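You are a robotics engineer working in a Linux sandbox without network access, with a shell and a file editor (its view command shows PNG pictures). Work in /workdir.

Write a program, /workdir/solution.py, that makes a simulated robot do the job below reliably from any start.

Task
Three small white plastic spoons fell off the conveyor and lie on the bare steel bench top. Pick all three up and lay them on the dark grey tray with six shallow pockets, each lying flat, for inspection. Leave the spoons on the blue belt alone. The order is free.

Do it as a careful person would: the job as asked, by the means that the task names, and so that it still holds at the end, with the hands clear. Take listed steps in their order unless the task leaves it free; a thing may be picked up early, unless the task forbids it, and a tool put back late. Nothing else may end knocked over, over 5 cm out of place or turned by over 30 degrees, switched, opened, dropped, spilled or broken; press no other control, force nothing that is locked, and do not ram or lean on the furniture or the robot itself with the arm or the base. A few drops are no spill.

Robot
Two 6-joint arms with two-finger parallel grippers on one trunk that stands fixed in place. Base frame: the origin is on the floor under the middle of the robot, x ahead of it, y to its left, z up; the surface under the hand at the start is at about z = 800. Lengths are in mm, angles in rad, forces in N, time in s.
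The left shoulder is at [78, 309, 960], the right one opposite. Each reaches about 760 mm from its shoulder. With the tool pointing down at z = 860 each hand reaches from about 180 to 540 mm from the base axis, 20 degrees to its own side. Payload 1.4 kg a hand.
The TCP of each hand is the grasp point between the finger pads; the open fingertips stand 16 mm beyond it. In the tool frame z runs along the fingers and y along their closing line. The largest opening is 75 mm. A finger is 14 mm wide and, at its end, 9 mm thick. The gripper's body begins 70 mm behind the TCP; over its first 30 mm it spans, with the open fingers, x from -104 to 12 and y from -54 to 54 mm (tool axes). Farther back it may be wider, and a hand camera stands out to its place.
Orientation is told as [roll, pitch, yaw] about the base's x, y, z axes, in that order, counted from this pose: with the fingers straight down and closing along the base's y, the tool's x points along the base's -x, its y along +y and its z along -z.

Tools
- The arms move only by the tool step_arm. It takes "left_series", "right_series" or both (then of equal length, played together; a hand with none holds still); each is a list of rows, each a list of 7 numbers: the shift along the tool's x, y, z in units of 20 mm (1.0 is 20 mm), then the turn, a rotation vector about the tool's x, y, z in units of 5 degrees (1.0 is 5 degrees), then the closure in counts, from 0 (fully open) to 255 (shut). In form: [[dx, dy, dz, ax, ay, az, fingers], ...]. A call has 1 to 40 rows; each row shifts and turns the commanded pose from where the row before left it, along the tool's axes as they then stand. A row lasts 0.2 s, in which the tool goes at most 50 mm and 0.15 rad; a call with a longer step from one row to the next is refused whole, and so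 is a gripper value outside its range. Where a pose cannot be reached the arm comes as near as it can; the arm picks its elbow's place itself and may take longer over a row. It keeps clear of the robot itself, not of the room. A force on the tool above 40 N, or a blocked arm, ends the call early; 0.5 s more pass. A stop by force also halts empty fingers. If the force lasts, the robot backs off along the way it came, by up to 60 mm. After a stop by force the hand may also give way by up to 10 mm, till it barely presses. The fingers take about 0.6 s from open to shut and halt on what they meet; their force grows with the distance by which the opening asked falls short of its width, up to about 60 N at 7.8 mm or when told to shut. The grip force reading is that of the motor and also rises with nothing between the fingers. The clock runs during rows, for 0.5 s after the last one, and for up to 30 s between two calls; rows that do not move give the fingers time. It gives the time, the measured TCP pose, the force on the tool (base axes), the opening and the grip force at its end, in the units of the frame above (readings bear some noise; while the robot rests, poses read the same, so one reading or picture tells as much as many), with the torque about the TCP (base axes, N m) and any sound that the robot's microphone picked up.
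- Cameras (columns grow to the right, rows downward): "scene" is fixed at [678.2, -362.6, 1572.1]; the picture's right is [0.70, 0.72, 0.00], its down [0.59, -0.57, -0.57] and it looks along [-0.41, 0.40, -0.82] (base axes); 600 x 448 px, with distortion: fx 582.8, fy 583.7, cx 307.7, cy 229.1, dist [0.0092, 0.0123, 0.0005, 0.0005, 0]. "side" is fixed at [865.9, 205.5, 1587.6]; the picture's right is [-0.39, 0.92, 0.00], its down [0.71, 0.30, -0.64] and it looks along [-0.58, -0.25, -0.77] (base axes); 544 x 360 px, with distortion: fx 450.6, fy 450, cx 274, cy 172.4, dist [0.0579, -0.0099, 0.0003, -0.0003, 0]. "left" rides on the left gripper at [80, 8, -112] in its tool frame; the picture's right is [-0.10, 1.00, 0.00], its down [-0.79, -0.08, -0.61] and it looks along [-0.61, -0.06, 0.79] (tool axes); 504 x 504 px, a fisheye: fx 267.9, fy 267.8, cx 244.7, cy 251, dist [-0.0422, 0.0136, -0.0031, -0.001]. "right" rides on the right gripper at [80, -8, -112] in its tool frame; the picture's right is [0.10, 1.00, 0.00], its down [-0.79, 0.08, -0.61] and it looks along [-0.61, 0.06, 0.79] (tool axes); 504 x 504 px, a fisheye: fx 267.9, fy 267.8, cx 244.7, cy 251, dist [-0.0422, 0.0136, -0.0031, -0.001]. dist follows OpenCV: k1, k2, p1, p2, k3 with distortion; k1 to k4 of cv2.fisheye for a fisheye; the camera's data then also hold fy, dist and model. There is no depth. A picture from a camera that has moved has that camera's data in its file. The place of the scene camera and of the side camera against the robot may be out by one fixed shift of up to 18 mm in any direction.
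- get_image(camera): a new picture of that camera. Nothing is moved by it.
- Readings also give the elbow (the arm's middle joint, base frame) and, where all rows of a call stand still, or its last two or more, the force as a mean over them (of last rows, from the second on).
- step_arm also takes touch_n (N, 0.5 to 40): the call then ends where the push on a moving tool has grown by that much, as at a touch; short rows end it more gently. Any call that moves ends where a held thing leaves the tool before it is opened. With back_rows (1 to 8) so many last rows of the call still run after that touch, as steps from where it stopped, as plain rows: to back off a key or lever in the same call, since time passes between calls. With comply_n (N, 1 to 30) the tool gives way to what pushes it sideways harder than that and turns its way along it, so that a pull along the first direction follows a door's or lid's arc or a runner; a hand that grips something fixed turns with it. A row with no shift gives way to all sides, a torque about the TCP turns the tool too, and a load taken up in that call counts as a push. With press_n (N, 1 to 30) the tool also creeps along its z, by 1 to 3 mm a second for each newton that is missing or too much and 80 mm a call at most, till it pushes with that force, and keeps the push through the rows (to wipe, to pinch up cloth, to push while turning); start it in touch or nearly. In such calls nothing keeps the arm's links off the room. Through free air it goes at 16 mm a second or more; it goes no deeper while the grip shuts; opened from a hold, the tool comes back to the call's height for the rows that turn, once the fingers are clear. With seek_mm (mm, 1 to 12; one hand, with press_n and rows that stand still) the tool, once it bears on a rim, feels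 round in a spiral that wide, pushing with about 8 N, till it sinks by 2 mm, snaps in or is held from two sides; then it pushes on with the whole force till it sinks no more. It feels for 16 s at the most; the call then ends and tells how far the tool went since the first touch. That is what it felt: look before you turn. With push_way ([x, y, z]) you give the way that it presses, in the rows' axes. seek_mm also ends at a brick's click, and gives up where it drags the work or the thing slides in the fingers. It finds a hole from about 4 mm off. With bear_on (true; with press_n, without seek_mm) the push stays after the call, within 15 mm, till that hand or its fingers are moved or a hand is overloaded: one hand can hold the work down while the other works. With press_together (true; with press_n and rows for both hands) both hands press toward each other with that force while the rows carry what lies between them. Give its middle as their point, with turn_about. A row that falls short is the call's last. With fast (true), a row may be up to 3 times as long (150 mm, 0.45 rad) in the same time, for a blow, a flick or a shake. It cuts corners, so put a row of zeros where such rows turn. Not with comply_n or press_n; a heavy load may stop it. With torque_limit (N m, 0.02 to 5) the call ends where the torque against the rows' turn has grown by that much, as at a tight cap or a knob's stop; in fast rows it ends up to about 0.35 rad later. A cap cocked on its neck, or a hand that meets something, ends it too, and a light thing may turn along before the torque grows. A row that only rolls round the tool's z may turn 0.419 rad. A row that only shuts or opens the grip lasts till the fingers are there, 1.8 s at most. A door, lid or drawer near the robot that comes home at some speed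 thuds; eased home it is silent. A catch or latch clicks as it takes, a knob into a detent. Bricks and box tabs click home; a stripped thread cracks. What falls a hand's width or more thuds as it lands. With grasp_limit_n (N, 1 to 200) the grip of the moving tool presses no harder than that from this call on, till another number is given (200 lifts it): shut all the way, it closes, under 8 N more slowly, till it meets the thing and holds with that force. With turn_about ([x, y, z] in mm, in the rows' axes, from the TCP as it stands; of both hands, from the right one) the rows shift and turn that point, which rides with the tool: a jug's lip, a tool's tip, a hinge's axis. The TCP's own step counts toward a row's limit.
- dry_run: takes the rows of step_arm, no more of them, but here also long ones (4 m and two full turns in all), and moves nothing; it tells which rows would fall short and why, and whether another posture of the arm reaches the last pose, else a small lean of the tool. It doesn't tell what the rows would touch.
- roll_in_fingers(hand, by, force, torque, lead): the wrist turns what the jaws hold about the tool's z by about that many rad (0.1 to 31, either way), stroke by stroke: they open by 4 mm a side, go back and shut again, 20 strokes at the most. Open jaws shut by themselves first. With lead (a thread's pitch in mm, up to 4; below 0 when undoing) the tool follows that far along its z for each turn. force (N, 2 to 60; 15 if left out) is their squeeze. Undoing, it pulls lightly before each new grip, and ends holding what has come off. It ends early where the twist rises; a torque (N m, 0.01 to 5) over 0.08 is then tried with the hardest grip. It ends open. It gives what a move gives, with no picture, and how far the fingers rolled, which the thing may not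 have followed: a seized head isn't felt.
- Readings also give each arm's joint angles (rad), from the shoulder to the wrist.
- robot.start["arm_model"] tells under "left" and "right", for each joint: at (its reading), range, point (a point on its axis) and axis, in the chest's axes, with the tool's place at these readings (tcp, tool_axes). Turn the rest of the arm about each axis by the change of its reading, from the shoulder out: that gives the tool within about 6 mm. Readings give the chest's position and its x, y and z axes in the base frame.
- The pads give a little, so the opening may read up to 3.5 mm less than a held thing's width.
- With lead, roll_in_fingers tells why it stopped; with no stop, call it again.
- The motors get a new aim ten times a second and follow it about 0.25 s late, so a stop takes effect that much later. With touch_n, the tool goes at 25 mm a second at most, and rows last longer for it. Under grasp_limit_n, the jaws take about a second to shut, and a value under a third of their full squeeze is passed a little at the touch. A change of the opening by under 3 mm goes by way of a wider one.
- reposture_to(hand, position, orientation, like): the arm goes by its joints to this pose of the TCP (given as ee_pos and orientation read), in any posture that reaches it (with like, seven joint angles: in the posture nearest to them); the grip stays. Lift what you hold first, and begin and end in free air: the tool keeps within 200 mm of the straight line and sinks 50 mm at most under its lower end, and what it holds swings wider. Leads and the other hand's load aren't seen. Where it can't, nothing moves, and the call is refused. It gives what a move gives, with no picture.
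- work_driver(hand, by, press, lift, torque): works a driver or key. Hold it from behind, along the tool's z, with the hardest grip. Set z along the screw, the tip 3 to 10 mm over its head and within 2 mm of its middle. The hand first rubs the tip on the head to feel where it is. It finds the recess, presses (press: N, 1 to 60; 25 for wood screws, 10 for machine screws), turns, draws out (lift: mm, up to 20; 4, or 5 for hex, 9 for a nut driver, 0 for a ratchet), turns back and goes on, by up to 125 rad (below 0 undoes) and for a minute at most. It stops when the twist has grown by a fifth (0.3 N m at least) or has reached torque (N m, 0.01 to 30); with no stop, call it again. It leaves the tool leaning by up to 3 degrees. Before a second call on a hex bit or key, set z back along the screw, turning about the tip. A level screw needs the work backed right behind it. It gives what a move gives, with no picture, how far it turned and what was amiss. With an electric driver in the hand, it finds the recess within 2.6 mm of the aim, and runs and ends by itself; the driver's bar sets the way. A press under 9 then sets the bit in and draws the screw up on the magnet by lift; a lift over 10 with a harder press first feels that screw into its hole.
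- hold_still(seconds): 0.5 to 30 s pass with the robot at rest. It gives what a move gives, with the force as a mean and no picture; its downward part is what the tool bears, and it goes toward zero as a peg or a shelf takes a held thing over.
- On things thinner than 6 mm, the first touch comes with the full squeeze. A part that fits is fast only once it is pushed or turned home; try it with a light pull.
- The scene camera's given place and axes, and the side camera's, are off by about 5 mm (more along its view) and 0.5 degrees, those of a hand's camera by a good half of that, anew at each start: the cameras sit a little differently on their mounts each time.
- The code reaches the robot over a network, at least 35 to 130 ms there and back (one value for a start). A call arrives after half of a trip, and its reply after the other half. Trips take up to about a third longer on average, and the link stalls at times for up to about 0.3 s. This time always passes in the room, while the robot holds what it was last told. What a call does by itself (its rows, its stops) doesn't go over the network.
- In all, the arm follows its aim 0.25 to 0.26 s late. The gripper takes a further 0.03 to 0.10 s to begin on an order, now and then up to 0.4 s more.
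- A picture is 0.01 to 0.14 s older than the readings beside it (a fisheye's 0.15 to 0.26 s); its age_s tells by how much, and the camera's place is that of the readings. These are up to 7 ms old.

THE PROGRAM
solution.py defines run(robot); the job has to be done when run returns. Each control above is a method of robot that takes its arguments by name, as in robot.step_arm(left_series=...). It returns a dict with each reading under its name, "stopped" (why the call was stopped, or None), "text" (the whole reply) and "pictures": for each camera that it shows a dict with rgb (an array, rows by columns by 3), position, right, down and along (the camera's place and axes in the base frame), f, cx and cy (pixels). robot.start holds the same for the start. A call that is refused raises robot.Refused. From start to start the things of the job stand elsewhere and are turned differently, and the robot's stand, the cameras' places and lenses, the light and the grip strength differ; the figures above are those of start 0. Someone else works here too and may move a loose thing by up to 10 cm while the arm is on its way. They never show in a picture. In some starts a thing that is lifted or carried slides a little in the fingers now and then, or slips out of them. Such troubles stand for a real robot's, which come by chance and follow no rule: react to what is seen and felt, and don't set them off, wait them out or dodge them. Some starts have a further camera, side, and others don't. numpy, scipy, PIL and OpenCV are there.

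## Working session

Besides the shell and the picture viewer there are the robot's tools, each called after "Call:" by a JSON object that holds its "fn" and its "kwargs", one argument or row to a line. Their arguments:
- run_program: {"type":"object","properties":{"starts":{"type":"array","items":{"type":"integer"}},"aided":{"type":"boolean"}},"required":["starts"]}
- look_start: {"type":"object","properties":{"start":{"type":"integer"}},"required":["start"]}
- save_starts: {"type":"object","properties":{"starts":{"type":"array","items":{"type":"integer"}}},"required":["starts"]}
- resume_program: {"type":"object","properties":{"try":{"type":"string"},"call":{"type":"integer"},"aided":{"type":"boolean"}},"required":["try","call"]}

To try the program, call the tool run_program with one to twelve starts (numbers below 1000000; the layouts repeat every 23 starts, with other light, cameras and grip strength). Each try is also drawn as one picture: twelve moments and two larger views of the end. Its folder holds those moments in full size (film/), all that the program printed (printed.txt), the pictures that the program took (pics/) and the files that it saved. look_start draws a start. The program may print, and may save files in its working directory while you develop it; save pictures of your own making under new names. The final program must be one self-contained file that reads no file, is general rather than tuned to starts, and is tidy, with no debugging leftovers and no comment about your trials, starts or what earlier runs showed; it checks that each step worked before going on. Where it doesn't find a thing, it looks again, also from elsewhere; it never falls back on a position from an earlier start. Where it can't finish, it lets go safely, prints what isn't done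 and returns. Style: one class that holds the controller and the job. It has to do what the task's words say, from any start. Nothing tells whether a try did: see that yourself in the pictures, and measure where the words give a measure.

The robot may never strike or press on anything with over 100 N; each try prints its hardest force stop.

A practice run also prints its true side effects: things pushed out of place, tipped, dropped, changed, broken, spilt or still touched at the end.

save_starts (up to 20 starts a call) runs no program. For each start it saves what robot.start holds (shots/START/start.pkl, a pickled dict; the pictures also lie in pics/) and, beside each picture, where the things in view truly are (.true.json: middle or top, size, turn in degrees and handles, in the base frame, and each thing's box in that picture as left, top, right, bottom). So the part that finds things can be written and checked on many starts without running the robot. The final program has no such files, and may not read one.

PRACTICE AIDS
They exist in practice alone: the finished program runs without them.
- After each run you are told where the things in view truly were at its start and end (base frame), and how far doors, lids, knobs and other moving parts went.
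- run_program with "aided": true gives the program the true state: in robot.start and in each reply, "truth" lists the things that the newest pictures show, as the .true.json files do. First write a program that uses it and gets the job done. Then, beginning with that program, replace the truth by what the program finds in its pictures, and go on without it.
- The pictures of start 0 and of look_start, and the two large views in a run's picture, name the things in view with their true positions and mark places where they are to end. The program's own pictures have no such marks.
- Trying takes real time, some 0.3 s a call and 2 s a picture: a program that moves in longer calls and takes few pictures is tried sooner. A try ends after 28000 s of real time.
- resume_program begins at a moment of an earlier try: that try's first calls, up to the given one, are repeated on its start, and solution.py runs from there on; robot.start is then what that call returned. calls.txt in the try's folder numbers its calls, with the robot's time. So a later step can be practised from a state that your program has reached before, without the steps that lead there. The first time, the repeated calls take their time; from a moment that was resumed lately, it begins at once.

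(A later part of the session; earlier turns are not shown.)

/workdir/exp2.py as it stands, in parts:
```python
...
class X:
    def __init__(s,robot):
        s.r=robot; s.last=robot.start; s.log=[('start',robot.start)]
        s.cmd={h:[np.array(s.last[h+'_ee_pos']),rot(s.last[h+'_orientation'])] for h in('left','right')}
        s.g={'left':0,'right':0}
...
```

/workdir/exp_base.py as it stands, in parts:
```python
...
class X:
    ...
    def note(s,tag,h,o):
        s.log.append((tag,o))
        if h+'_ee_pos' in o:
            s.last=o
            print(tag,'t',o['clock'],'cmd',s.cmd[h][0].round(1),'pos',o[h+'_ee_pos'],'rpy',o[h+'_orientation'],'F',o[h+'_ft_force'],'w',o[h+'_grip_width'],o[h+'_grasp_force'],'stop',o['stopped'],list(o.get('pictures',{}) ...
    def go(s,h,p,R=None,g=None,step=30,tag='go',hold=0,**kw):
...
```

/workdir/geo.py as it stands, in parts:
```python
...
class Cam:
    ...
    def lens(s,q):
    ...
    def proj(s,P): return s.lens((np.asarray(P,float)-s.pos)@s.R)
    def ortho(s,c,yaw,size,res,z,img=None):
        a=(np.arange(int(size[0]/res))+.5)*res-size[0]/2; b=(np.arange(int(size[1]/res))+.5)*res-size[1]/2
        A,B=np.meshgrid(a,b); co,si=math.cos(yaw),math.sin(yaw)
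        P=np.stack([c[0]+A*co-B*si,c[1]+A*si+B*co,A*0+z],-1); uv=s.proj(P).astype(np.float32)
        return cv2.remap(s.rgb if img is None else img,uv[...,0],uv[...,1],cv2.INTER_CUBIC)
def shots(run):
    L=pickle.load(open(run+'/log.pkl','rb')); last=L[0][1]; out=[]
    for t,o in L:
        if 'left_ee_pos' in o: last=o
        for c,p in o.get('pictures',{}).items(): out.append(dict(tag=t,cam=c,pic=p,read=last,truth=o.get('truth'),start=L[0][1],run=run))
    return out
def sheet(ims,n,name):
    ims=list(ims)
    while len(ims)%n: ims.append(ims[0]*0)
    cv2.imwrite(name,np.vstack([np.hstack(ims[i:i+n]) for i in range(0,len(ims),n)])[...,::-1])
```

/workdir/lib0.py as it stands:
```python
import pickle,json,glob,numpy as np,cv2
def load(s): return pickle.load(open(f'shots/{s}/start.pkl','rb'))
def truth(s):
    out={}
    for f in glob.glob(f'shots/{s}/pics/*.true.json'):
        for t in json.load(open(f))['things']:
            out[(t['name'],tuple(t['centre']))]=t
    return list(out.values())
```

View /workdir/v/a.png

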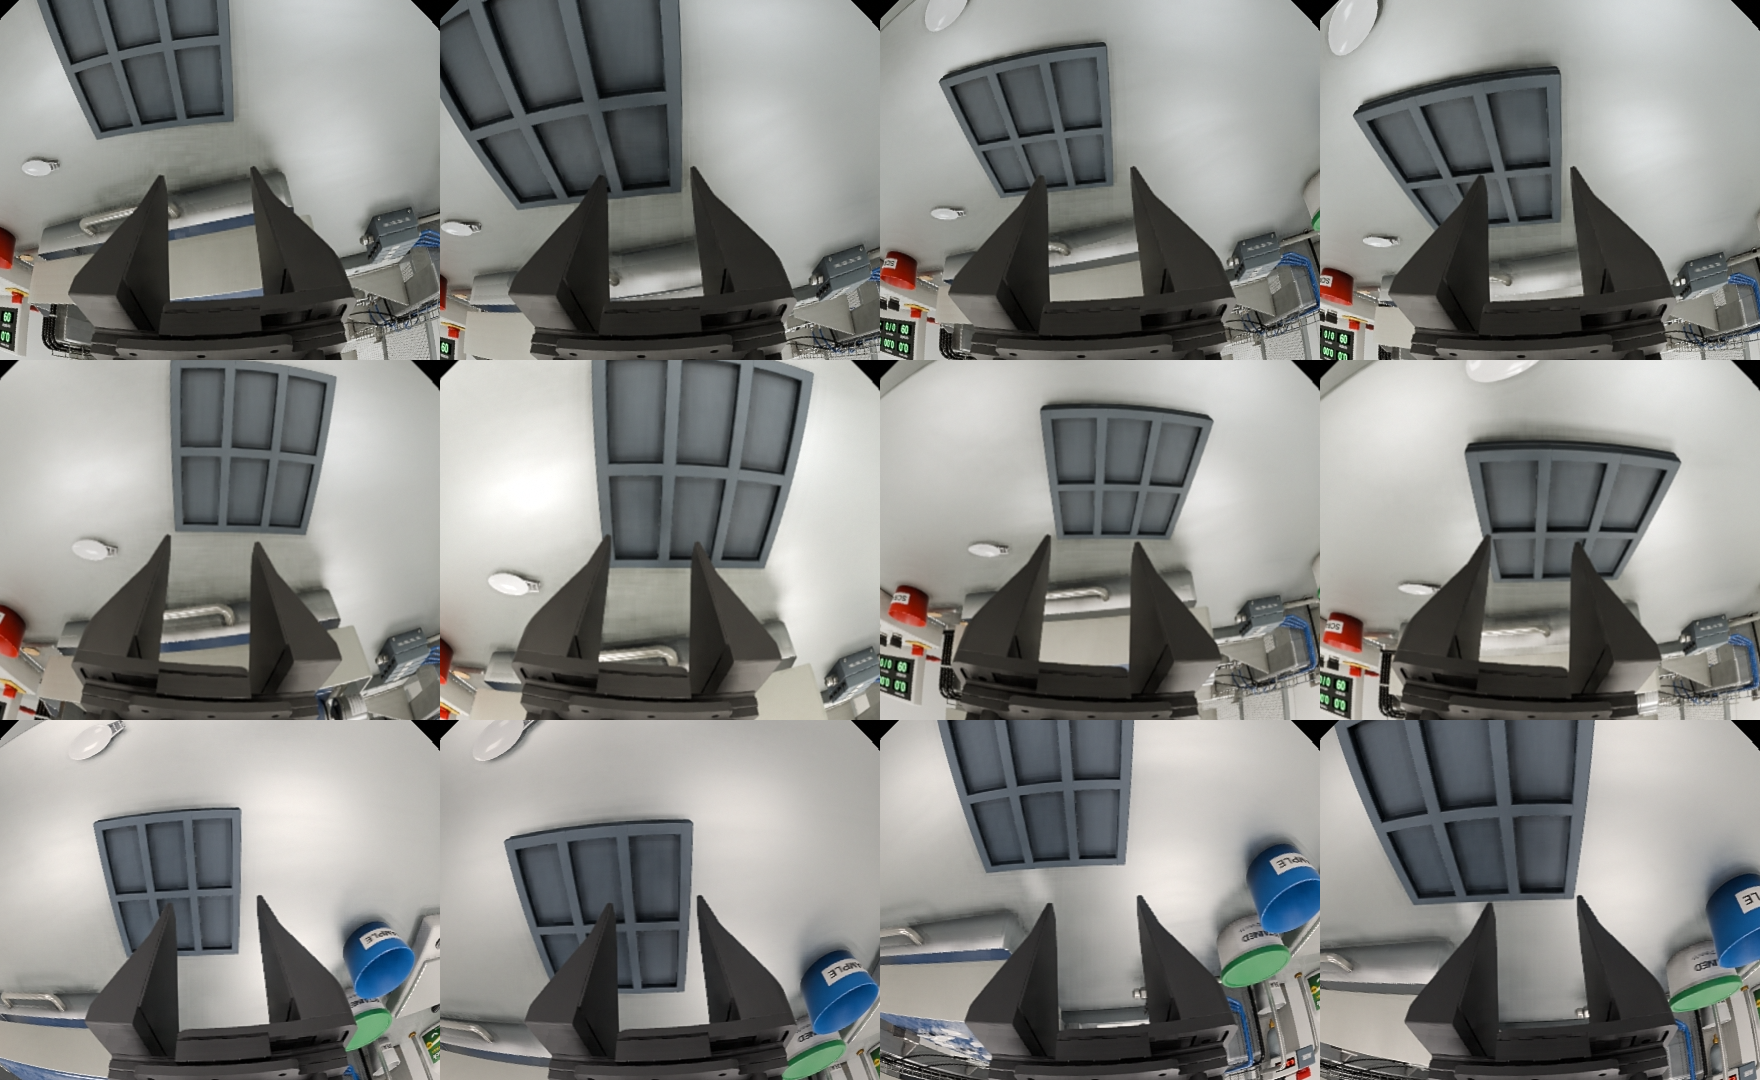

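```bash
cd /workdir; cat > trayfit.py <<'E'
from geo import *
from scipy.ndimage import map_coordinates
from scipy.optimize import least_squares
D=dict(L=152,W=124,pl=64,pw=30,px=36,py=37,H=11)
def edges(D):
    P=[];N=[];K=[]
    def rect(cx,cy,l,w,sign,kind,step):
        for ax,(a,b) in enumerate(((l,w),(w,l))):
            n=max(2,int((b-6)/step)+1)
            for sg in(-1,1):
                for t in np.linspace(-b/2+4,b/2-4,n):
                    p=[sg*a/2,t] if ax==0 else [t,sg*a/2]
                    P.append([cx+p[0],cy+p[1],0]); N.append([sg*(ax==0),sg*(ax==1),0]); K.append(kind)
    rect(0,0,D['L'],D['W'],1,0,5)
    for i in(-1,1):
        for j in(-1,0,1): rect(i*D['px'],j*D['py'],D['pl'],D['pw'],1,1,6)
    return np.array(P,float),np.array(N,float),np.array(K)
def fingermask(cam,read,h):
    g=cv2.cvtColor(cam.rgb,cv2.COLOR_RGB2GRAY)
    R=Rot.from_euler('xyz',read[h+'_orientation']).as_matrix()@np.diag([-1.,1,-1]); p=np.array(read[h+'_ee_pos']); w=read[h+'_grip_width']/2
    m=np.zeros(g.shape,np.uint8)
    for sg in(-1,1):
        pts=np.array([[6,w-4,22],[6,w+8,22],[-6,w-4,16],[-20,w+28,-45],[-30,w+45,-70],[-70,w+45,-70],[-70,w-4,-50],[-20,w-4,-70]],float)*[1,sg,1]
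        cv2.fillConvexPoly(m,cv2.convexHull(cam.proj(pts@R.T+p).astype(np.int32)),1)
    yy,xx=np.mgrid[:g.shape[0],:g.shape[1]]
    m[yy>cam.proj(np.array([-50,0,-45.])@R.T+p)[1]]=1
    m[np.hypot(xx-cam.c[0],yy-cam.c[1])>cam.f[0]*1.03]=1
    return m
def fit(cam,mask,R,t,D=D,sched=(14,9,6,4,3,2.5,2)):
    """R,t: tray->camera"""
    P0,N,K=edges(D); g=np.log(cv2.cvtColor(cam.rgb,cv2.COLOR_RGB2GRAY).astype(np.float32)+15)
    for L in sched:
        cp=-R.T@t; facing=((cp-P0)*N).sum(1)>0
        P=P0.copy(); sgn=np.ones(len(P)); use=np.ones(len(P),bool)
        if L>4: P[(K==0)&facing,2]=-D['H']
        else: sgn[(K==0)&facing]=-1; use&=~((K==0)&facing&(((cp-P0)*N).sum(1)<.4*cp[2]))
        if L>9: use&=K==0
        T=np.cross([0,0,1],N)
        pr=lambda X:cam.lens(X@R.T+t)
        uv=pr(P); tg=pr(P+T)-uv; n=np.stack([tg[:,1],-tg[:,0]],1); n/=np.linalg.norm(n,axis=1)[:,None]; n*=np.sign(((pr(P+N)-uv)*n).sum(1))[:,None]; tg=np.stack([-n[:,1],n[:,0]],1)
        d=np.arange(-L-1,L+1.01,.5)
        X=uv[:,None]+d[None,:,None]*n[:,None]
        prof=sum(map_coordinates(g,[(X+k*tg[:,None])[...,1],(X+k*tg[:,None])[...,0]],order=1) for k in(-1.5,0,1.5))/3
        bad=map_coordinates(mask,[X[...,1],X[...,0]],order=0,cval=1).any(1)
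        gr=(prof[:,4:]-prof[:,:-4])*sgn[:,None]; dd=d[2:-2]
        i=np.clip(gr.argmax(1),1,len(dd)-2); r=np.arange(len(i)); a,b,c=gr[r,i-1],gr[r,i],gr[r,i+1]
        off=dd[i]+.5*np.clip(.5*(a-c)/np.minimum(a-2*b+c,-1e-6),-1,1)
        vis=use&~bad; ok=vis&(b>.06)&(b>=a)&(b>=c)
        if ok.sum()<30: return None
        tgt=uv+off[:,None]*n
        def res(x): return ((cam.lens(P[ok]@(R@Rot.from_rotvec(x[:3]).as_matrix()).T+t+x[3:])-tgt[ok])*n[ok]).sum(1)
        s=least_squares(res,np.zeros(6),loss='cauchy',f_scale=L/5,x_scale=[.01]*3+[1]*3,max_nfev=15)
        R=R@Rot.from_rotvec(s.x[:3]).as_matrix(); t=t+s.x[3:]
    e=res(s.x*0)*0+s.fun
    return dict(R=R,t=t,n=ok.sum(),vis=vis.sum(),inl=(abs(e)<.8).sum()/vis.sum(),rms=np.median(abs(e))*1.5,P=P[ok],N=N[ok],K=K[ok],e=e,scale=((pr(P+N)-pr(P))*n).sum(1)[ok])
E
cat > t1.py <<'E'
from trayfit import *
ims=[];acc={}
for run in sorted(glob.glob('runs/004_*')):
    for s in shots(run):
        if s['cam'] not in('left','right') or s['tag']!='tray': continue
        tr=[t for t in s['start']['truth'] if t['name']=='sample tray'][0]
        cam=Cam(s['pic']); Rt=Rot.from_euler('z',tr['yaw'],degrees=True).as_matrix(); c=np.array([*tr['centre'][:2],811.])
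        m=fingermask(cam,s['read'],s['cam'])
        f=fit(cam,m,cam.R.T@Rt,cam.R.T@(c-cam.pos),sched=(20,14,9,6,4,3,2.5,2))
        if f is None: print('none'); continue
        Rtrue=Rt@f['R'].T; ptrue=c-Rtrue@f['t']
        dR=Rtrue@cam.R.T; tcp=np.array(s['read'][s['cam']+'_ee_pos'])
        print(run[9:],s['cam'][0],f['n'],round(f['inl'],2),round(f['rms'],2),'rot',np.degrees(Rot.from_matrix(dR).as_rotvec()).round(1),'dtcp',(ptrue+dR@(tcp-cam.pos)-tcp).round(1))
        if f['inl']>.6:
            for P,N,K,e,sc in zip(f['P'],f['N'],f['K'],f['e'],f['scale']):
                ax=int(abs(N[1])>0); acc.setdefault((ax,abs(P[ax])),[]).append(-e/sc*np.sign(P[ax]*N[ax]))
            cam.R=Rtrue;cam.pos=ptrue
            if len(ims)<6 and f['n']>230: ims.append(cam.ortho(c,math.radians(tr['yaw']),(180,150),.33,811))
        if len(acc)<0: break
for k in sorted(acc): print(k,len(acc[k]),np.median(acc[k]).round(2))
sheet(ims,3,'v/a.png')
E
python3 t1.py
```

```text
start1 l 116 0.52 0.36 rot [-5.   3.   3.7] dtcp [ 2.8 14.2  1.4]
start1 l 109 0.49 0.38 rot [-3.6  1.8  4.4] dtcp [-1.5  6.5  1.1]
start1 l 155 0.49 0.38 rot [-6.8  2.6  4.3] dtcp [ 1.5 11.1 -3.2]
start1 l 104 0.38 0.36 rot [-0.6  2.   4.2] dtcp [-9.1  6.7 12.5]
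start1 r 175 0.47 0.46 rot [ 6.1 -0.6 -3.1] dtcp [-1.5 -7.8  3.9]
start1 r 143 0.46 0.39 rot [ 3.6  0.6 -1.7] dtcp [-1.   0.2  4.8]
start1 r 108 0.3 0.47 rot [10.5  5.3 -0.2] dtcp [  2.2 -21.6  20.6]
start1 r 109 0.33 0.66 rot [-4.7  4.1 -7.2] dtcp [-5.3 13.1 14.4]
start16 r 119 0.42 0.2 rot [ 0.  -0.3  3.2] dtcp [-12.1  -6.1  19.8]
start16 r 112 0.36 0.39 rot [ 0.3 -0.1  3.3] dtcp [-9.8 -7.1 13. ]
start16 r 96 0.44 0.23 rot [1.9 1.9 4. ] dtcp [ -5.  -10.8  14.3]
start16 r 137 0.5 0.3 rot [3.4 2.5 5.2] dtcp [-2.6 -9.1  4.6]
start2 l 142 0.48 0.31 rot [-9.4 -1.4  2. ] dtcp [ 0.  12.7 -3. ]
start2 l 134 0.38 0.31 rot [-0.  -2.5  1.5] dtcp [-5.5 -0.  16.1]
start2 l 166 0.48 0.43 rot [ 3.  -1.3  1.5] dtcp [ -6.4 -12.    6.4]
start2 l 144 0.45 0.4 rot [ 0.7 -0.1  2.3] dtcp [-6.7 -6.6  8.2]
start2 r 49 0.18 0.21 rot [-27.   14.8 -11.1] dtcp [ 46.1  24.8 -44.2]
start2 r 51 0.17 0.13 rot [ 11.6 -19.6   8.6] dtcp [-13.3 -23.8 -12.2]
start2 r 168 0.49 0.42 rot [ 5.2 -1.2  1.7] dtcp [-20.3   2.8   4.4]
start2 r 43 0.13 0.78 rot [  7.4 -18.2   7.4] dtcp [ 13.5   4.  -25.6]
start20 l 80 0.39 0.36 rot [-16.9   8.   -1.6] dtcp [ 8.6 31.  19.4]
start20 l 96 0.51 0.3 rot [ 2.6 -0.4  0.8] dtcp [-6.7 -6.9 12.7]
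start20 l 157 0.44 0.61 rot [-7.   1.4  0.2] dtcp [-6.5  4.8  9.3]
start20 l 127 0.47 0.31 rot [-5.   2.1 -1.1] dtcp [-7.1 -2.1  8.9]
start20 r 46 0.16 0.4 rot [47.1 30.4 24.6] dtcp [ 63.9 -31.3 -63.1]
none
start20 r 211 0.6 0.36 rot [-2.2  3.1 -2.3] dtcp [ 16.9 -14.5  10.1]
start20 r 31 0.09 0.61 rot [ -1.7 -18.   -5.8] dtcp [ 50.2  12.6 -51.8]
start4 l 108 0.49 0.33 rot [-3.2  0.7  0.4] dtcp [ 7.  17.9 -3.6]
start4 l 112 0.51 0.38 rot [-1.8 -0.4  0.9] dtcp [ 4.1 10.8 -3.3]
start4 l 108 0.4 0.22 rot [2.7 0.5 1.1] dtcp [-3.5  8.8 17.4]
start4 l 100 0.29 0.28 rot [ 3.3 -1.9  2.1] dtcp [-0.7  4.6  4.1]
start4 r 151 0.41 0.39 rot [10.8 -1.9 -0.9] dtcp [ -7.5 -28.6  20.7]
start4 r 129 0.37 0.21 rot [ 7.1 -1.8 -0.8] dtcp [ -7.1 -12.2  20.6]
start4 r 118 0.4 0.22 rot [ 0.  -2.7 -0.7] dtcp [-12.3   0.8  20.9]
start4 r 129 0.44 0.24 rot [-4.5 -2.  -0.8] dtcp [-6.5  5.   5.8]
start5 l 121 0.5 0.49 rot [-7.1  0.4 -0.6] dtcp [-2.5  5.7  7.8]
start5 l 108 0.51 0.45 rot [-6.6 -2.   0.2] dtcp [-7.3 -1.   4.3]
start5 l 109 0.3 0.7 rot [5.7 1.6 3.5] dtcp [ -7.9 -23.7  16.8]
start5 l 100 0.42 0.36 rot [0.8 1.6 2. ] dtcp [-15.3  -8.4  18.9]
start5 r 107 0.42 0.32 rot [-1.5  0.  -2.3] dtcp [-7.7 -0.9 22.1]
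start5 r 101 0.34 0.35 rot [-1.6 -0.6 -2.4] dtcp [-9.5 -1.3 12.9]
start5 r 167 0.45 0.6 rot [-5.7  1.4 -3.5] dtcp [3.1 5.6 6. ]
start5 r 130 0.46 0.35 rot [-4.4  0.4 -3.7] dtcp [-0.7 -0.2  2.5]
start7 l 112 0.4 0.35 rot [-5.2  1.4  1.3] dtcp [12.3 14.6 -5.3]
start7 l 128 0.44 0.43 rot [-1.5  0.4  1.3] dtcp [ 8.4  6.3 -2.8]
start7 l 119 0.44 0.43 rot [-2.5  1.6  0.6] dtcp [ 9.9 12.5  0.4]
start7 l 151 0.44 0.39 rot [-0.6  1.5 -0.1] dtcp [8.9 8.1 3.2]
start7 r 141 0.43 0.37 rot [-1.3 -4.3 -4.6] dtcp [-8.4 11.4 22.2]
start7 r 133 0.4 0.47 rot [-0.6 -4.2 -4.6] dtcp [-6.8  8.1 16.3]
start7 r 233 0.63 0.32 rot [ 2.7 -4.1 -4.3] dtcp [-1.2  9.3  3.1]
start7 r 126 0.48 0.27 rot [ 5.3 -2.5 -3. ] dtcp [-4.6  8.   9.9]
none
start9 l 123 0.38 0.41 rot [2.9 4.2 0.3] dtcp [ 8.2  4.6 -2.9]
start9 l 111 0.41 0.27 rot [ 2.9 -0.4 -0. ] dtcp [11.   9.8 29.7]
start9 l 90 0.36 0.13 rot [ 3.7  6.5 -0.1] dtcp [13.  16.7  5.5]
start9 r 76 0.37 0.24 rot [-7.1 -7.1 -3.8] dtcp [-29.3  -1.6  23. ]
start9 r 82 0.29 0.6 rot [-6.5 -7.  -4.2] dtcp [-12.9  -6.7   6.5]
start9 r 141 0.46 0.5 rot [-2.5  8.4 -0.9] dtcp [ 6.7 -6.5  0.8]
start9 r 138 0.48 0.41 rot [-3.3  5.8  0.2] dtcp [ 0.2 -6.8  1.3]
(0, np.float64(4.0)) 60 -0.03
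(0, np.float64(68.0)) 56 0.1
(0, np.float64(76.0)) 59 -0.02
(1, np.float64(15.0)) 80 0.82
(1, np.float64(22.0)) 74 0.91
(1, np.float64(52.0)) 1 1.78
(1, np.float64(62.0)) 114 -0.08
```

View /workdir/v/a.png

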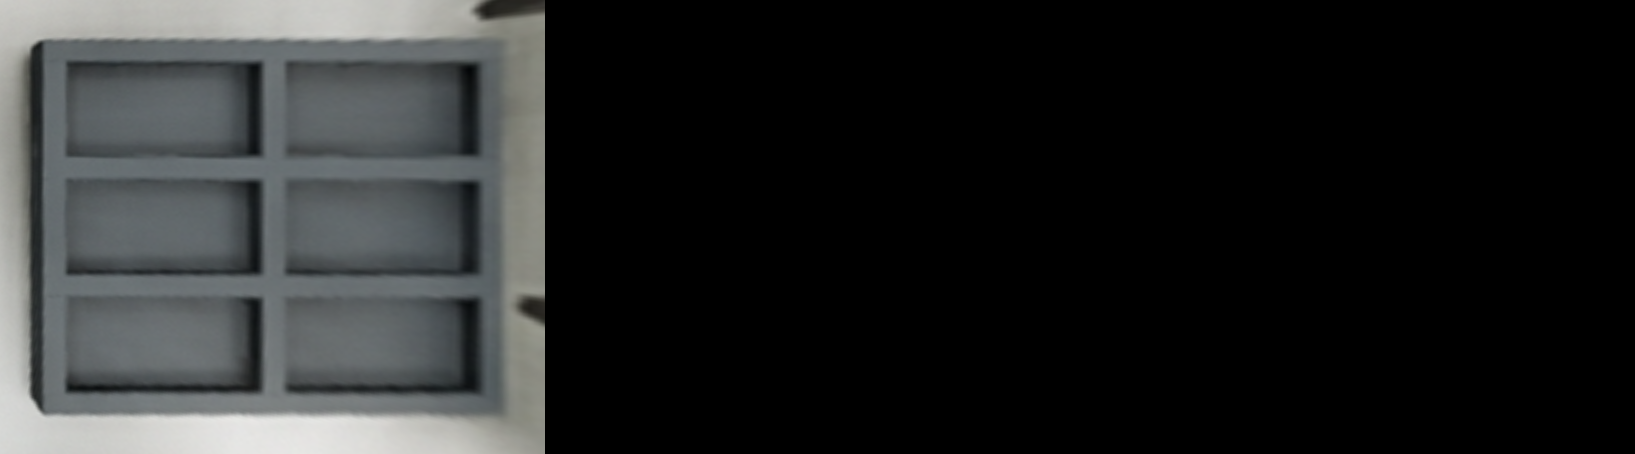

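```bash
cd /workdir; sed -i 's/^D=dict.*/D=dict(L=152,W=124,pl=65.5,pw=32,px=36.25,py=39,H=11)/' trayfit.py; python3 t1.py
```

```text
start1 l 218 0.98 0.32 rot [1.6 0.6 4.5] dtcp [-0.3  2.2 -1. ]
start1 l 187 0.95 0.39 rot [1.8 0.9 4.4] dtcp [-0.5  2.1 -0.9]
start1 l 264 0.95 0.49 rot [-0.   1.2  4.4] dtcp [-1.1  0.5 -3.3]
start1 l 99 0.34 0.12 rot [-4.2  2.   4.3] dtcp [-8.3 11.3  7.4]
start1 r 277 0.95 0.36 rot [ 0.8 -1.2 -3.4] dtcp [0.3 1.6 0.6]
start1 r 226 0.86 0.47 rot [ 0.6 -1.  -3.4] dtcp [0.3 2.  1.3]
start1 r 288 0.94 0.33 rot [ 1.  -1.  -3.1] dtcp [-0.   2.6  1.4]
start1 r 101 0.31 0.38 rot [-2.1  3.3 -5.3] dtcp [-6.1  7.9 14.3]
start16 r 121 0.34 0.2 rot [0.5 0.4 3.6] dtcp [-9.8 -7.8 19.9]
start16 r 102 0.32 0.25 rot [ 0.2 -0.2  3.2] dtcp [-11.9  -8.9  14.8]
start16 r 260 0.9 0.45 rot [0.8 0.9 3.4] dtcp [-1.9 -6.   1.5]
start16 r 218 0.79 0.43 rot [0.6 0.4 3.3] dtcp [-2.2 -5.9  1.3]
start2 l 285 0.97 0.34 rot [-1.2 -2.2  1.4] dtcp [-1.3 -1.3 -0.7]
start2 l 171 0.51 0.49 rot [-7.9 -1.1  1.7] dtcp [ 0.3  3.5 -1.5]
start2 l 275 0.97 0.36 rot [-1.8 -1.6  1.1] dtcp [-3.5 -4.4  2. ]
start2 l 238 0.91 0.41 rot [-1.9 -1.3  1. ] dtcp [-3.8 -5.1  2.9]
start2 r 43 0.17 0.19 rot [-33.3  16.  -12.4] dtcp [ 47.4  21.8 -62.8]
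start2 r 54 0.17 0.11 rot [ 10.2 -19.8   9.1] dtcp [-14.  -21.8 -12.1]
start2 r 246 0.89 0.33 rot [ 1.9 -3.3  0.3] dtcp [-18.7   8.8  -4.2]
start2 r 44 0.12 1.02 rot [  8.3 -19.7   6.4] dtcp [ 11.8   3.2 -27.4]
start20 l 181 0.96 0.29 rot [-2.2 -0.5  0.9] dtcp [-3.9 -4.   3.2]
start20 l 157 0.93 0.36 rot [-2.  -0.3  0.8] dtcp [-4.5 -4.6  3.6]
start20 l 260 0.95 0.36 rot [-2.2  0.1  0.7] dtcp [-5.1 -4.   4.1]
start20 l 196 0.8 0.41 rot [-2.1 -0.3  0.7] dtcp [-5.2 -4.8  4.1]
start20 r 41 0.14 0.4 rot [47.4 28.1 25.9] dtcp [ 61.7 -32.9 -59.5]
none
start20 r 251 0.96 0.28 rot [-2.4  2.8 -2.3] dtcp [ 15.5 -13.9  10.5]
start20 r 41 0.14 0.47 rot [  2.4 -15.8  -3.6] dtcp [ 50.1  13.8 -48.5]
start4 l 220 0.92 0.34 rot [ 3.1 -1.   1. ] dtcp [ 4.5  7.2 -5. ]
start4 l 188 0.78 0.39 rot [ 3.1 -0.9  0.9] dtcp [ 4.6  7.6 -4.7]
start4 l 102 0.36 0.14 rot [2.9 0.1 1.2] dtcp [-5.2  8.4 17.9]
start4 l 139 0.47 0.3 rot [-3.7 -0.3  1.3] dtcp [-0.7 12.8 -0.5]
start4 r 144 0.48 0.28 rot [-1.9 -2.6 -0.9] dtcp [-8.6  3.5 26.2]
start4 r 139 0.39 0.28 rot [ 4.4 -1.7 -0.7] dtcp [-6.7 -8.3 22.3]
start4 r 114 0.36 0.23 rot [-0.8 -1.2 -1.1] dtcp [-12.8   6.3  26.4]
start4 r 247 0.93 0.45 rot [-0.6 -1.8 -1. ] dtcp [-3.4  1.9  3.9]
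start5 l 193 0.94 0.34 rot [-1.6 -3.   0.4] dtcp [-7.5 -5.3  2.2]
start5 l 165 0.9 0.33 rot [-1.4 -3.   0.5] dtcp [-7.1 -5.1  2.1]
start5 l 261 0.96 0.27 rot [-1.9 -2.3  0.3] dtcp [-8.  -6.1  3.4]
start5 l 108 0.36 0.4 rot [1.5 1.8 2.3] dtcp [-15.9 -10.3  20.2]
start5 r 104 0.38 0.11 rot [-1.5 -0.4 -2.3] dtcp [-9.4 -0.7 22.4]
start5 r 97 0.37 0.11 rot [ 1.7 -1.  -2.4] dtcp [-10.2  -6.2  12.5]
start5 r 269 0.96 0.41 rot [-2.  -1.3 -2.2] dtcp [ 2.2 -1.1 -1.3]
start5 r 200 0.78 0.49 rot [-1.8 -1.4 -2. ] dtcp [ 1.5 -1.5 -1.3]
start7 l 244 0.96 0.46 rot [ 1.6 -0.2  1.3] dtcp [ 9.6  3.5 -2.6]
start7 l 232 0.87 0.53 rot [ 1.8 -0.5  1.3] dtcp [ 9.3  4.4 -4. ]
start7 l 273 0.95 0.38 rot [ 1.8 -0.6  1.2] dtcp [ 8.8  4.3 -2.7]
start7 l 238 0.86 0.48 rot [ 1.7 -0.7  1.2] dtcp [ 9.9  5.  -1. ]
start7 r 143 0.44 0.32 rot [-0.1 -4.6 -4.6] dtcp [-9.3  8.1 22. ]
start7 r 118 0.37 0.26 rot [ 5.2 -4.8 -4.5] dtcp [-8.6 -2.  13.2]
start7 r 273 0.96 0.3 rot [ 2.5 -4.  -4.4] dtcp [-1.6  9.7  3.9]
start7 r 115 0.38 0.6 rot [ 5.7 -3.  -3.5] dtcp [-7.1  6.4 11.3]
none
start9 l 223 0.79 0.52 rot [2.5 0.5 0.4] dtcp [ 6.7  5.2 -2.4]
start9 l 114 0.36 0.19 rot [ 2.5 -0.5  0. ] dtcp [10.8 11.2 30. ]
start9 l 98 0.4 0.11 rot [3.6 4.5 0. ] dtcp [10.8 18.3  6.9]
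start9 r 75 0.37 0.26 rot [-6.5 -5.  -3.4] dtcp [-22.8  -4.2  23.6]
start9 r 166 0.79 0.47 rot [-2.5  2.4 -1.5] dtcp [ 1.6 -8.6  0.2]
start9 r 260 0.95 0.39 rot [-1.8  3.3 -1.3] dtcp [-2.1 -5.2 -2.6]
start9 r 209 0.74 0.5 rot [-1.5  3.  -1.4] dtcp [-1.6 -5.3 -2.7]
(0, np.float64(3.5)) 882 0.46
(0, np.float64(69.0)) 820 -0.54
(0, np.float64(76.0)) 918 0.13
(1, np.float64(16.0)) 1122 -0.2
(1, np.float64(23.0)) 1181 -0.01
(1, np.float64(55.0)) 1231 -0.34
(1, np.float64(62.0)) 1734 0.17
```

```bash
cd /workdir; cat > t2.py <<'E'
from trayfit import *
from lib0 import load,truth
from scipy.optimize import least_squares
ims=[]
def toolpose(read,h): return np.array(read[h+'_ee_pos']),Rot.from_euler('xyz',read[h+'_orientation']).as_matrix()@np.diag([-1.,1,-1])
for s in range(0,23,2):
    d=load(s)
    for h in('left','right'):
        cam=Cam(d['pictures'][h]); p,R=toolpose(d,h); w=d[h+'_grip_width']/2
        row=[]
        for sg in(-1,1):
            uv=cam.proj(p+R@[0,sg*w,16])
            c=cv2.resize(cv2.getRectSubPix(cam.rgb,(41,41),tuple(uv)),None,fx=4,fy=4,interpolation=cv2.INTER_CUBIC); cv2.drawMarker(c,(82,82),(255,0,0),0,9); row.append(c)
        ims.append(np.hstack(row))
    if s<7: print(s,((cam.pos-p)@R).round(1),(R.T@cam.R).round(3)[:,2],cam.f,cam.c,cam.k,cam.rgb.shape)
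sheet(ims,6,'v/a.png')
for s in range(23):
    T=truth(s); o=[]
    for t in T:
        if t['name']=='plastic spoon' and t['centre'][2]<820:
            best=[]
            for u in T:
                if u is t or 'size' not in u or u['centre'][2]>860: continue
                a=math.radians(u['yaw']); dd=np.array(t['centre'][:2])-u['centre'][:2]; l=np.array([dd@[math.cos(a),math.sin(a)],dd@[-math.sin(a),math.cos(a)]])
                dist=np.linalg.norm(dd)-u['size'][0]/2 if 'cup' in u['name'] or 'tub' in u['name'] else np.linalg.norm(np.maximum(abs(l)-np.array(u['size'][:2])/2,0))
                if dist<75: best.append((round(dist),u['name']))
            if best: o.append((t['centre'][:2],t['yaw'],best))
    if o: print(s,o)
E
python3 t2.py
```

```text
0 [  80.9   -7.1 -111.6] [-0.61   0.059  0.79 ] [267.9 267.8] [244.7 251. ] [-0.0422  0.0136 -0.0031 -0.001 ] (504, 504, 3)
2 [  79.1   -7.7 -111.4] [-0.609  0.059  0.791] [267.9 267.8] [244.7 251. ] [-0.0422  0.0136 -0.0031 -0.001 ] (504, 504, 3)
4 [  80.1   -8.5 -111.6] [-0.61   0.058  0.79 ] [267.9 267.8] [244.7 251. ] [-0.0422  0.0136 -0.0031 -0.001 ] (504, 504, 3)
6 [  80.6   -8.7 -111.6] [-0.61   0.061  0.79 ] [267.9 267.8] [244.7 251. ] [-0.0422  0.0136 -0.0031 -0.001 ] (504, 504, 3)
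0 [([392.0, -158.0], 15.0, [(55, 'sample tray')])]
1 [([303.0, 42.0], -76.0, [(73, 'sample tray')])]
2 [([426.0, 174.0], -16.0, [(47, 'sample tray')]), ([466.0, -157.0], -73.0, [(38, 'catch tray')])]
3 [([333.0, -265.0], -106.0, [(59, 'plastic spoon')]), ([262.0, -317.0], 1.0, [(60, 'plastic spoon')])]
4 [([392.0, -174.0], 179.0, [(55, 'sample tray')])]
5 [([301.0, 5.0], 135.0, [(52, 'sample tray')])]
6 [([493.0, -77.0], -93.0, [(60, 'catch tray')])]
7 [([481.0, -236.0], -109.0, [(72, 'catch tray')]), ([279.0, -71.0], -65.0, [(57, 'sample tray')])]
8 [([414.0, 90.0], -123.0, [(73, 'sample tray')]), ([470.0, -67.0], 92.0, [(34, 'catch tray')])]
9 [([455.0, -257.0], -62.0, [(71, 'plastic spoon')]), ([391.0, -315.0], -61.0, [(71, 'plastic spoon')])]
10 [([358.0, -78.0], 90.0, [(72, 'sample tray')])]
11 [([321.0, -155.0], 22.0, [(74, 'plastic spoon')])]
15 [([332.0, 113.0], -24.0, [(54, 'sample tray')])]
16 [([527.0, 224.0], 16.0, [(63, 'sample cup')])]
17 [([287.0, -172.0], -98.0, [(70, 'sample tray')])]
18 [([497.0, -137.0], -25.0, [(56, 'catch tray')])]
19 [([425.0, 184.0], -87.0, [(54, 'sample tray')]), ([408.0, -53.0], 88.0, [(60, 'sample tray')])]
20 [([486.0, -189.0], -20.0, [(68, 'catch tray')])]
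21 [([487.0, -250.0], 5.0, [(66, 'catch tray')])]
22 [([466.0, 128.0], -168.0, [(74, 'catch tray')]), ([399.0, -224.0], -157.0, [(60, 'plastic spoon')]), ([325.0, -260.0], 146.0, [(56, 'plastic spoon')])]
```

View /workdir/v/a.png

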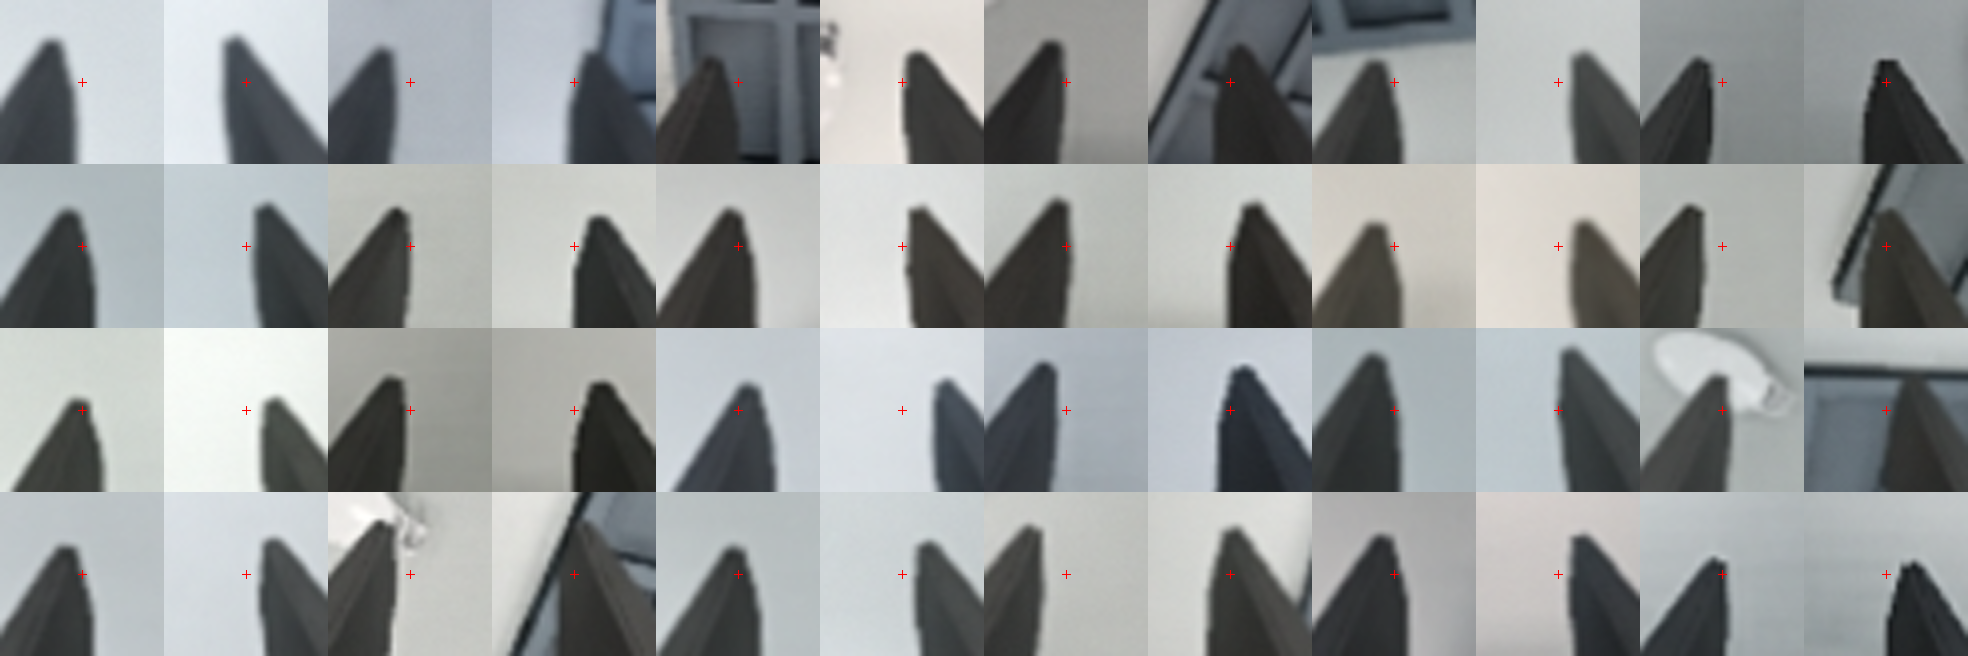

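```bash
cd /workdir; cat > t3.py <<'E'
from geo import *
S=[s for s in shots('runs/003_start0') if s['cam']=='right']
ims=[]
for s in (S[1],S[2],S[7]):
    im=cv2.resize(s['pic']['rgb'][190:430,50:430],None,fx=2.5,fy=2.5,interpolation=cv2.INTER_CUBIC)
    im=(255*(im/255.)**.6).astype(np.uint8)
    for x in range(60,430,20):
        cv2.putText(im,str(x),(int((x-50)*2.5)-10,12),0,.35,(255,0,0))
        for y in range(200,430,20): cv2.circle(im,(int((x-50+.5)*2.5),int((y-190+.5)*2.5)),1,(255,0,0),-1)
    for y in range(200,430,20): cv2.putText(im,str(y),(0,int((y-190)*2.5)+4),0,.35,(255,0,0))
    ims.append(im); print(s['read']['right_grip_width'])
sheet([ims[0],ims[2]],2,'v/a.png')
print([ [(t['centre'],t['tilt']) for t in s['truth'] if t['name']=='plastic spoon' and t['centre'][1]<-200] for s in S[-3:]])
E
python3 t3.py
```

```text
74.9
46.1
25.4
[[([382.0, -265.0, 803.0], 0)], [([383.0, -264.0, 803.0], 1)], [([382.0, -264.0, 847.0], 1)]]
```

View /workdir/v/a.png

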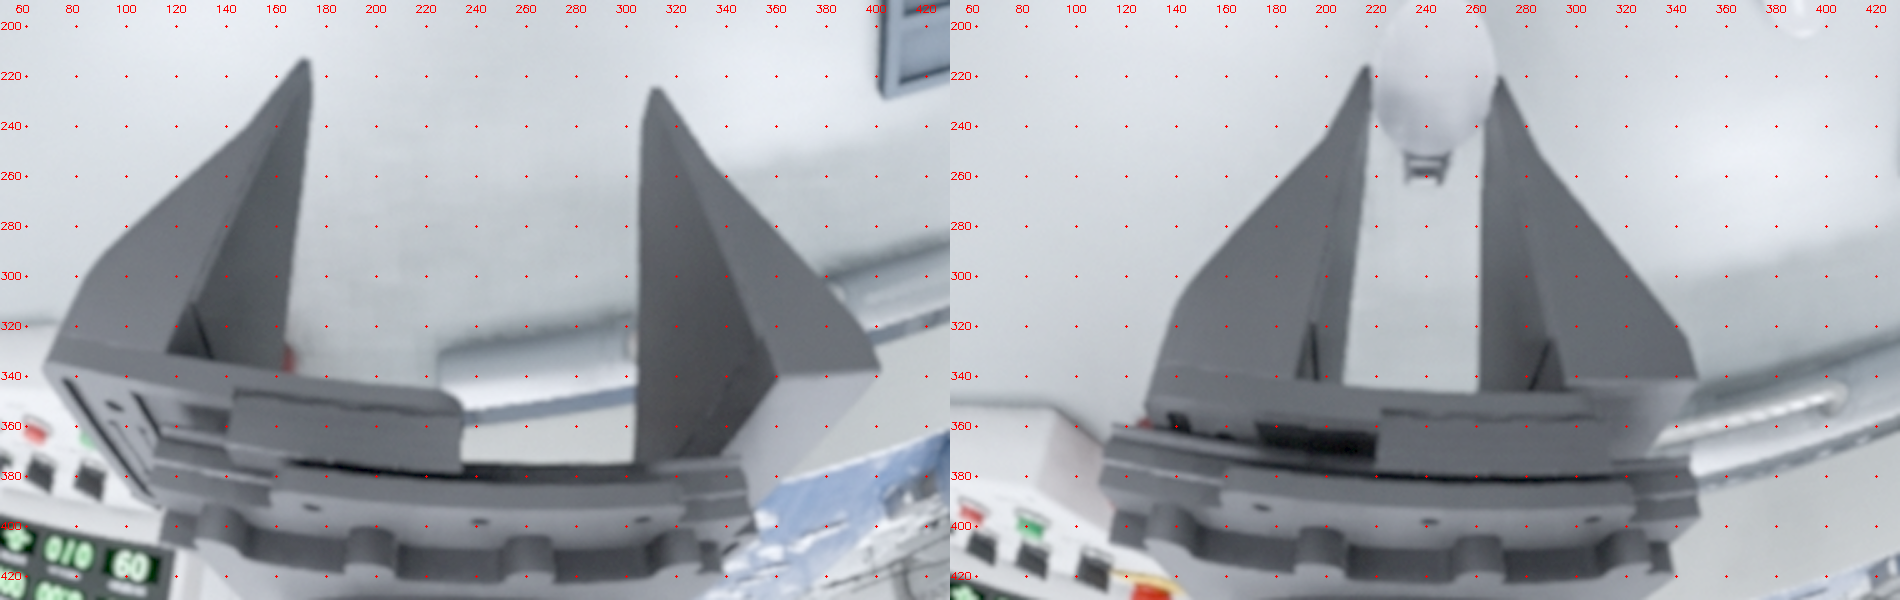

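```bash
cd /workdir; cat > t3.py <<'E'
from geo import *
from scipy.optimize import least_squares
S=[s for s in shots('runs/003_start0') if s['cam']=='right']
def toolpose(read,h): return np.array(read[h+'_ee_pos']),Rot.from_euler('xyz',read[h+'_orientation']).as_matrix()@np.diag([-1.,1,-1])
for name,sg,a,b in [('tip',-1,(171,213),(216,215)),('knee',-1,(148,241),(200,246)),('sh',-1,(92,290),(141,309)),('bo',-1,(67,335),(128,347)),('bi',-1,(116,331),(186,341)),('tip',1,(312,224),(269,220)),('sh',1,(390,318),(344,323)),('bo',1,(402,337),(348,341)),('bi',1,(361,339),(295,342))]:
    def r(x):
        o=[]
        for s,uv in((S[1],a),(S[7],b)):
            p,R=toolpose(s['read'],'right'); o+=list(Cam(s['pic']).proj(p+R@[x[0],sg*(x[1]+s['read']['right_grip_width']/2),x[2]])-uv)
        return o
    f=least_squares(r,[0,0,0.]); print(name,sg,f.x.round(1),f.fun.round(1))
for run in sorted(glob.glob('runs/004_*'))[:3]:
  for h in ('left','right'):
    o=[]
    for s in shots(run):
        if s['cam']==h:
            p,R=toolpose(s['read'],h); c=Cam(s['pic']); o.append(np.r_[(c.pos-p)@R,np.degrees(Rot.from_matrix(R.T@c.R).as_rotvec())])
    print(run,h,np.mean(o,0).round(1),np.std(o,0).round(2))
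E
python3 t3.py; grep -h '^go' runs/004*/printed.txt | head; python3 -c "
from geo import *
S=shots('runs/004_start2')
print([ (s['read']['left_grip_width'],s['read']['right_grip_width']) for s in S][-3:])
"
```

```text
tip -1 [ 9.1  3.  10.8] [ 0.  -0.6 -0.   0.5]
knee -1 [  9.5   7.7 -17. ] [-0.   0.5  0.  -0.5]
sh -1 [ -0.6  28.4 -45.2] [-0.9  5.9  0.7 -5.6]
bo -1 [  8.2  24.7 -71.4] [ 0.2 -0.7 -0.1  0.7]
bi -1 [  8.4   6.3 -65.9] [ 0.  -0.1 -0.   0.1]
tip 1 [ 6.8  0.5 14.8] [-0.   0.1  0.  -0.1]
sh 1 [ -1.7  30.1 -47.1] [ 0.1  1.7 -0.  -1.6]
bo 1 [  9.   23.  -64.3] [-0.  -0.1  0.   0.1]
bi 1 [  9.2   3.4 -64.2] [ 0.   0.6  0.  -0.5]
runs/004_start1 left [  80.     7.7 -111.6  -28.6  -31.3   91.8] [0.19 0.14 0.08 0.06 0.06 0.03]
runs/004_start1 right [  79.    -8.1 -111.4  -30.7  -27.7   81.2] [0.14 0.29 0.24 0.05 0.05 0.03]
runs/004_start16 left [  80.2    7.9 -111.7  -28.4  -31.4   91.8] [0.12 0.23 0.13 0.04 0.02 0.04]
runs/004_start16 right [  80.6   -8.  -111.7  -30.6  -27.8   81.1] [0.19 0.48 0.26 0.05 0.06 0.03]
runs/004_start2 left [  80.     7.8 -111.6  -28.4  -31.4   91.8] [0.17 0.12 0.24 0.05 0.03 0.02]
runs/004_start2 right [  79.8   -7.9 -111.1  -30.4  -27.8   81.1] [0.45 0.57 0.97 0.21 0.04 0.1 ]
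[(45.9, 45.9), (45.9, 45.9), (45.9, 45.9)]
```

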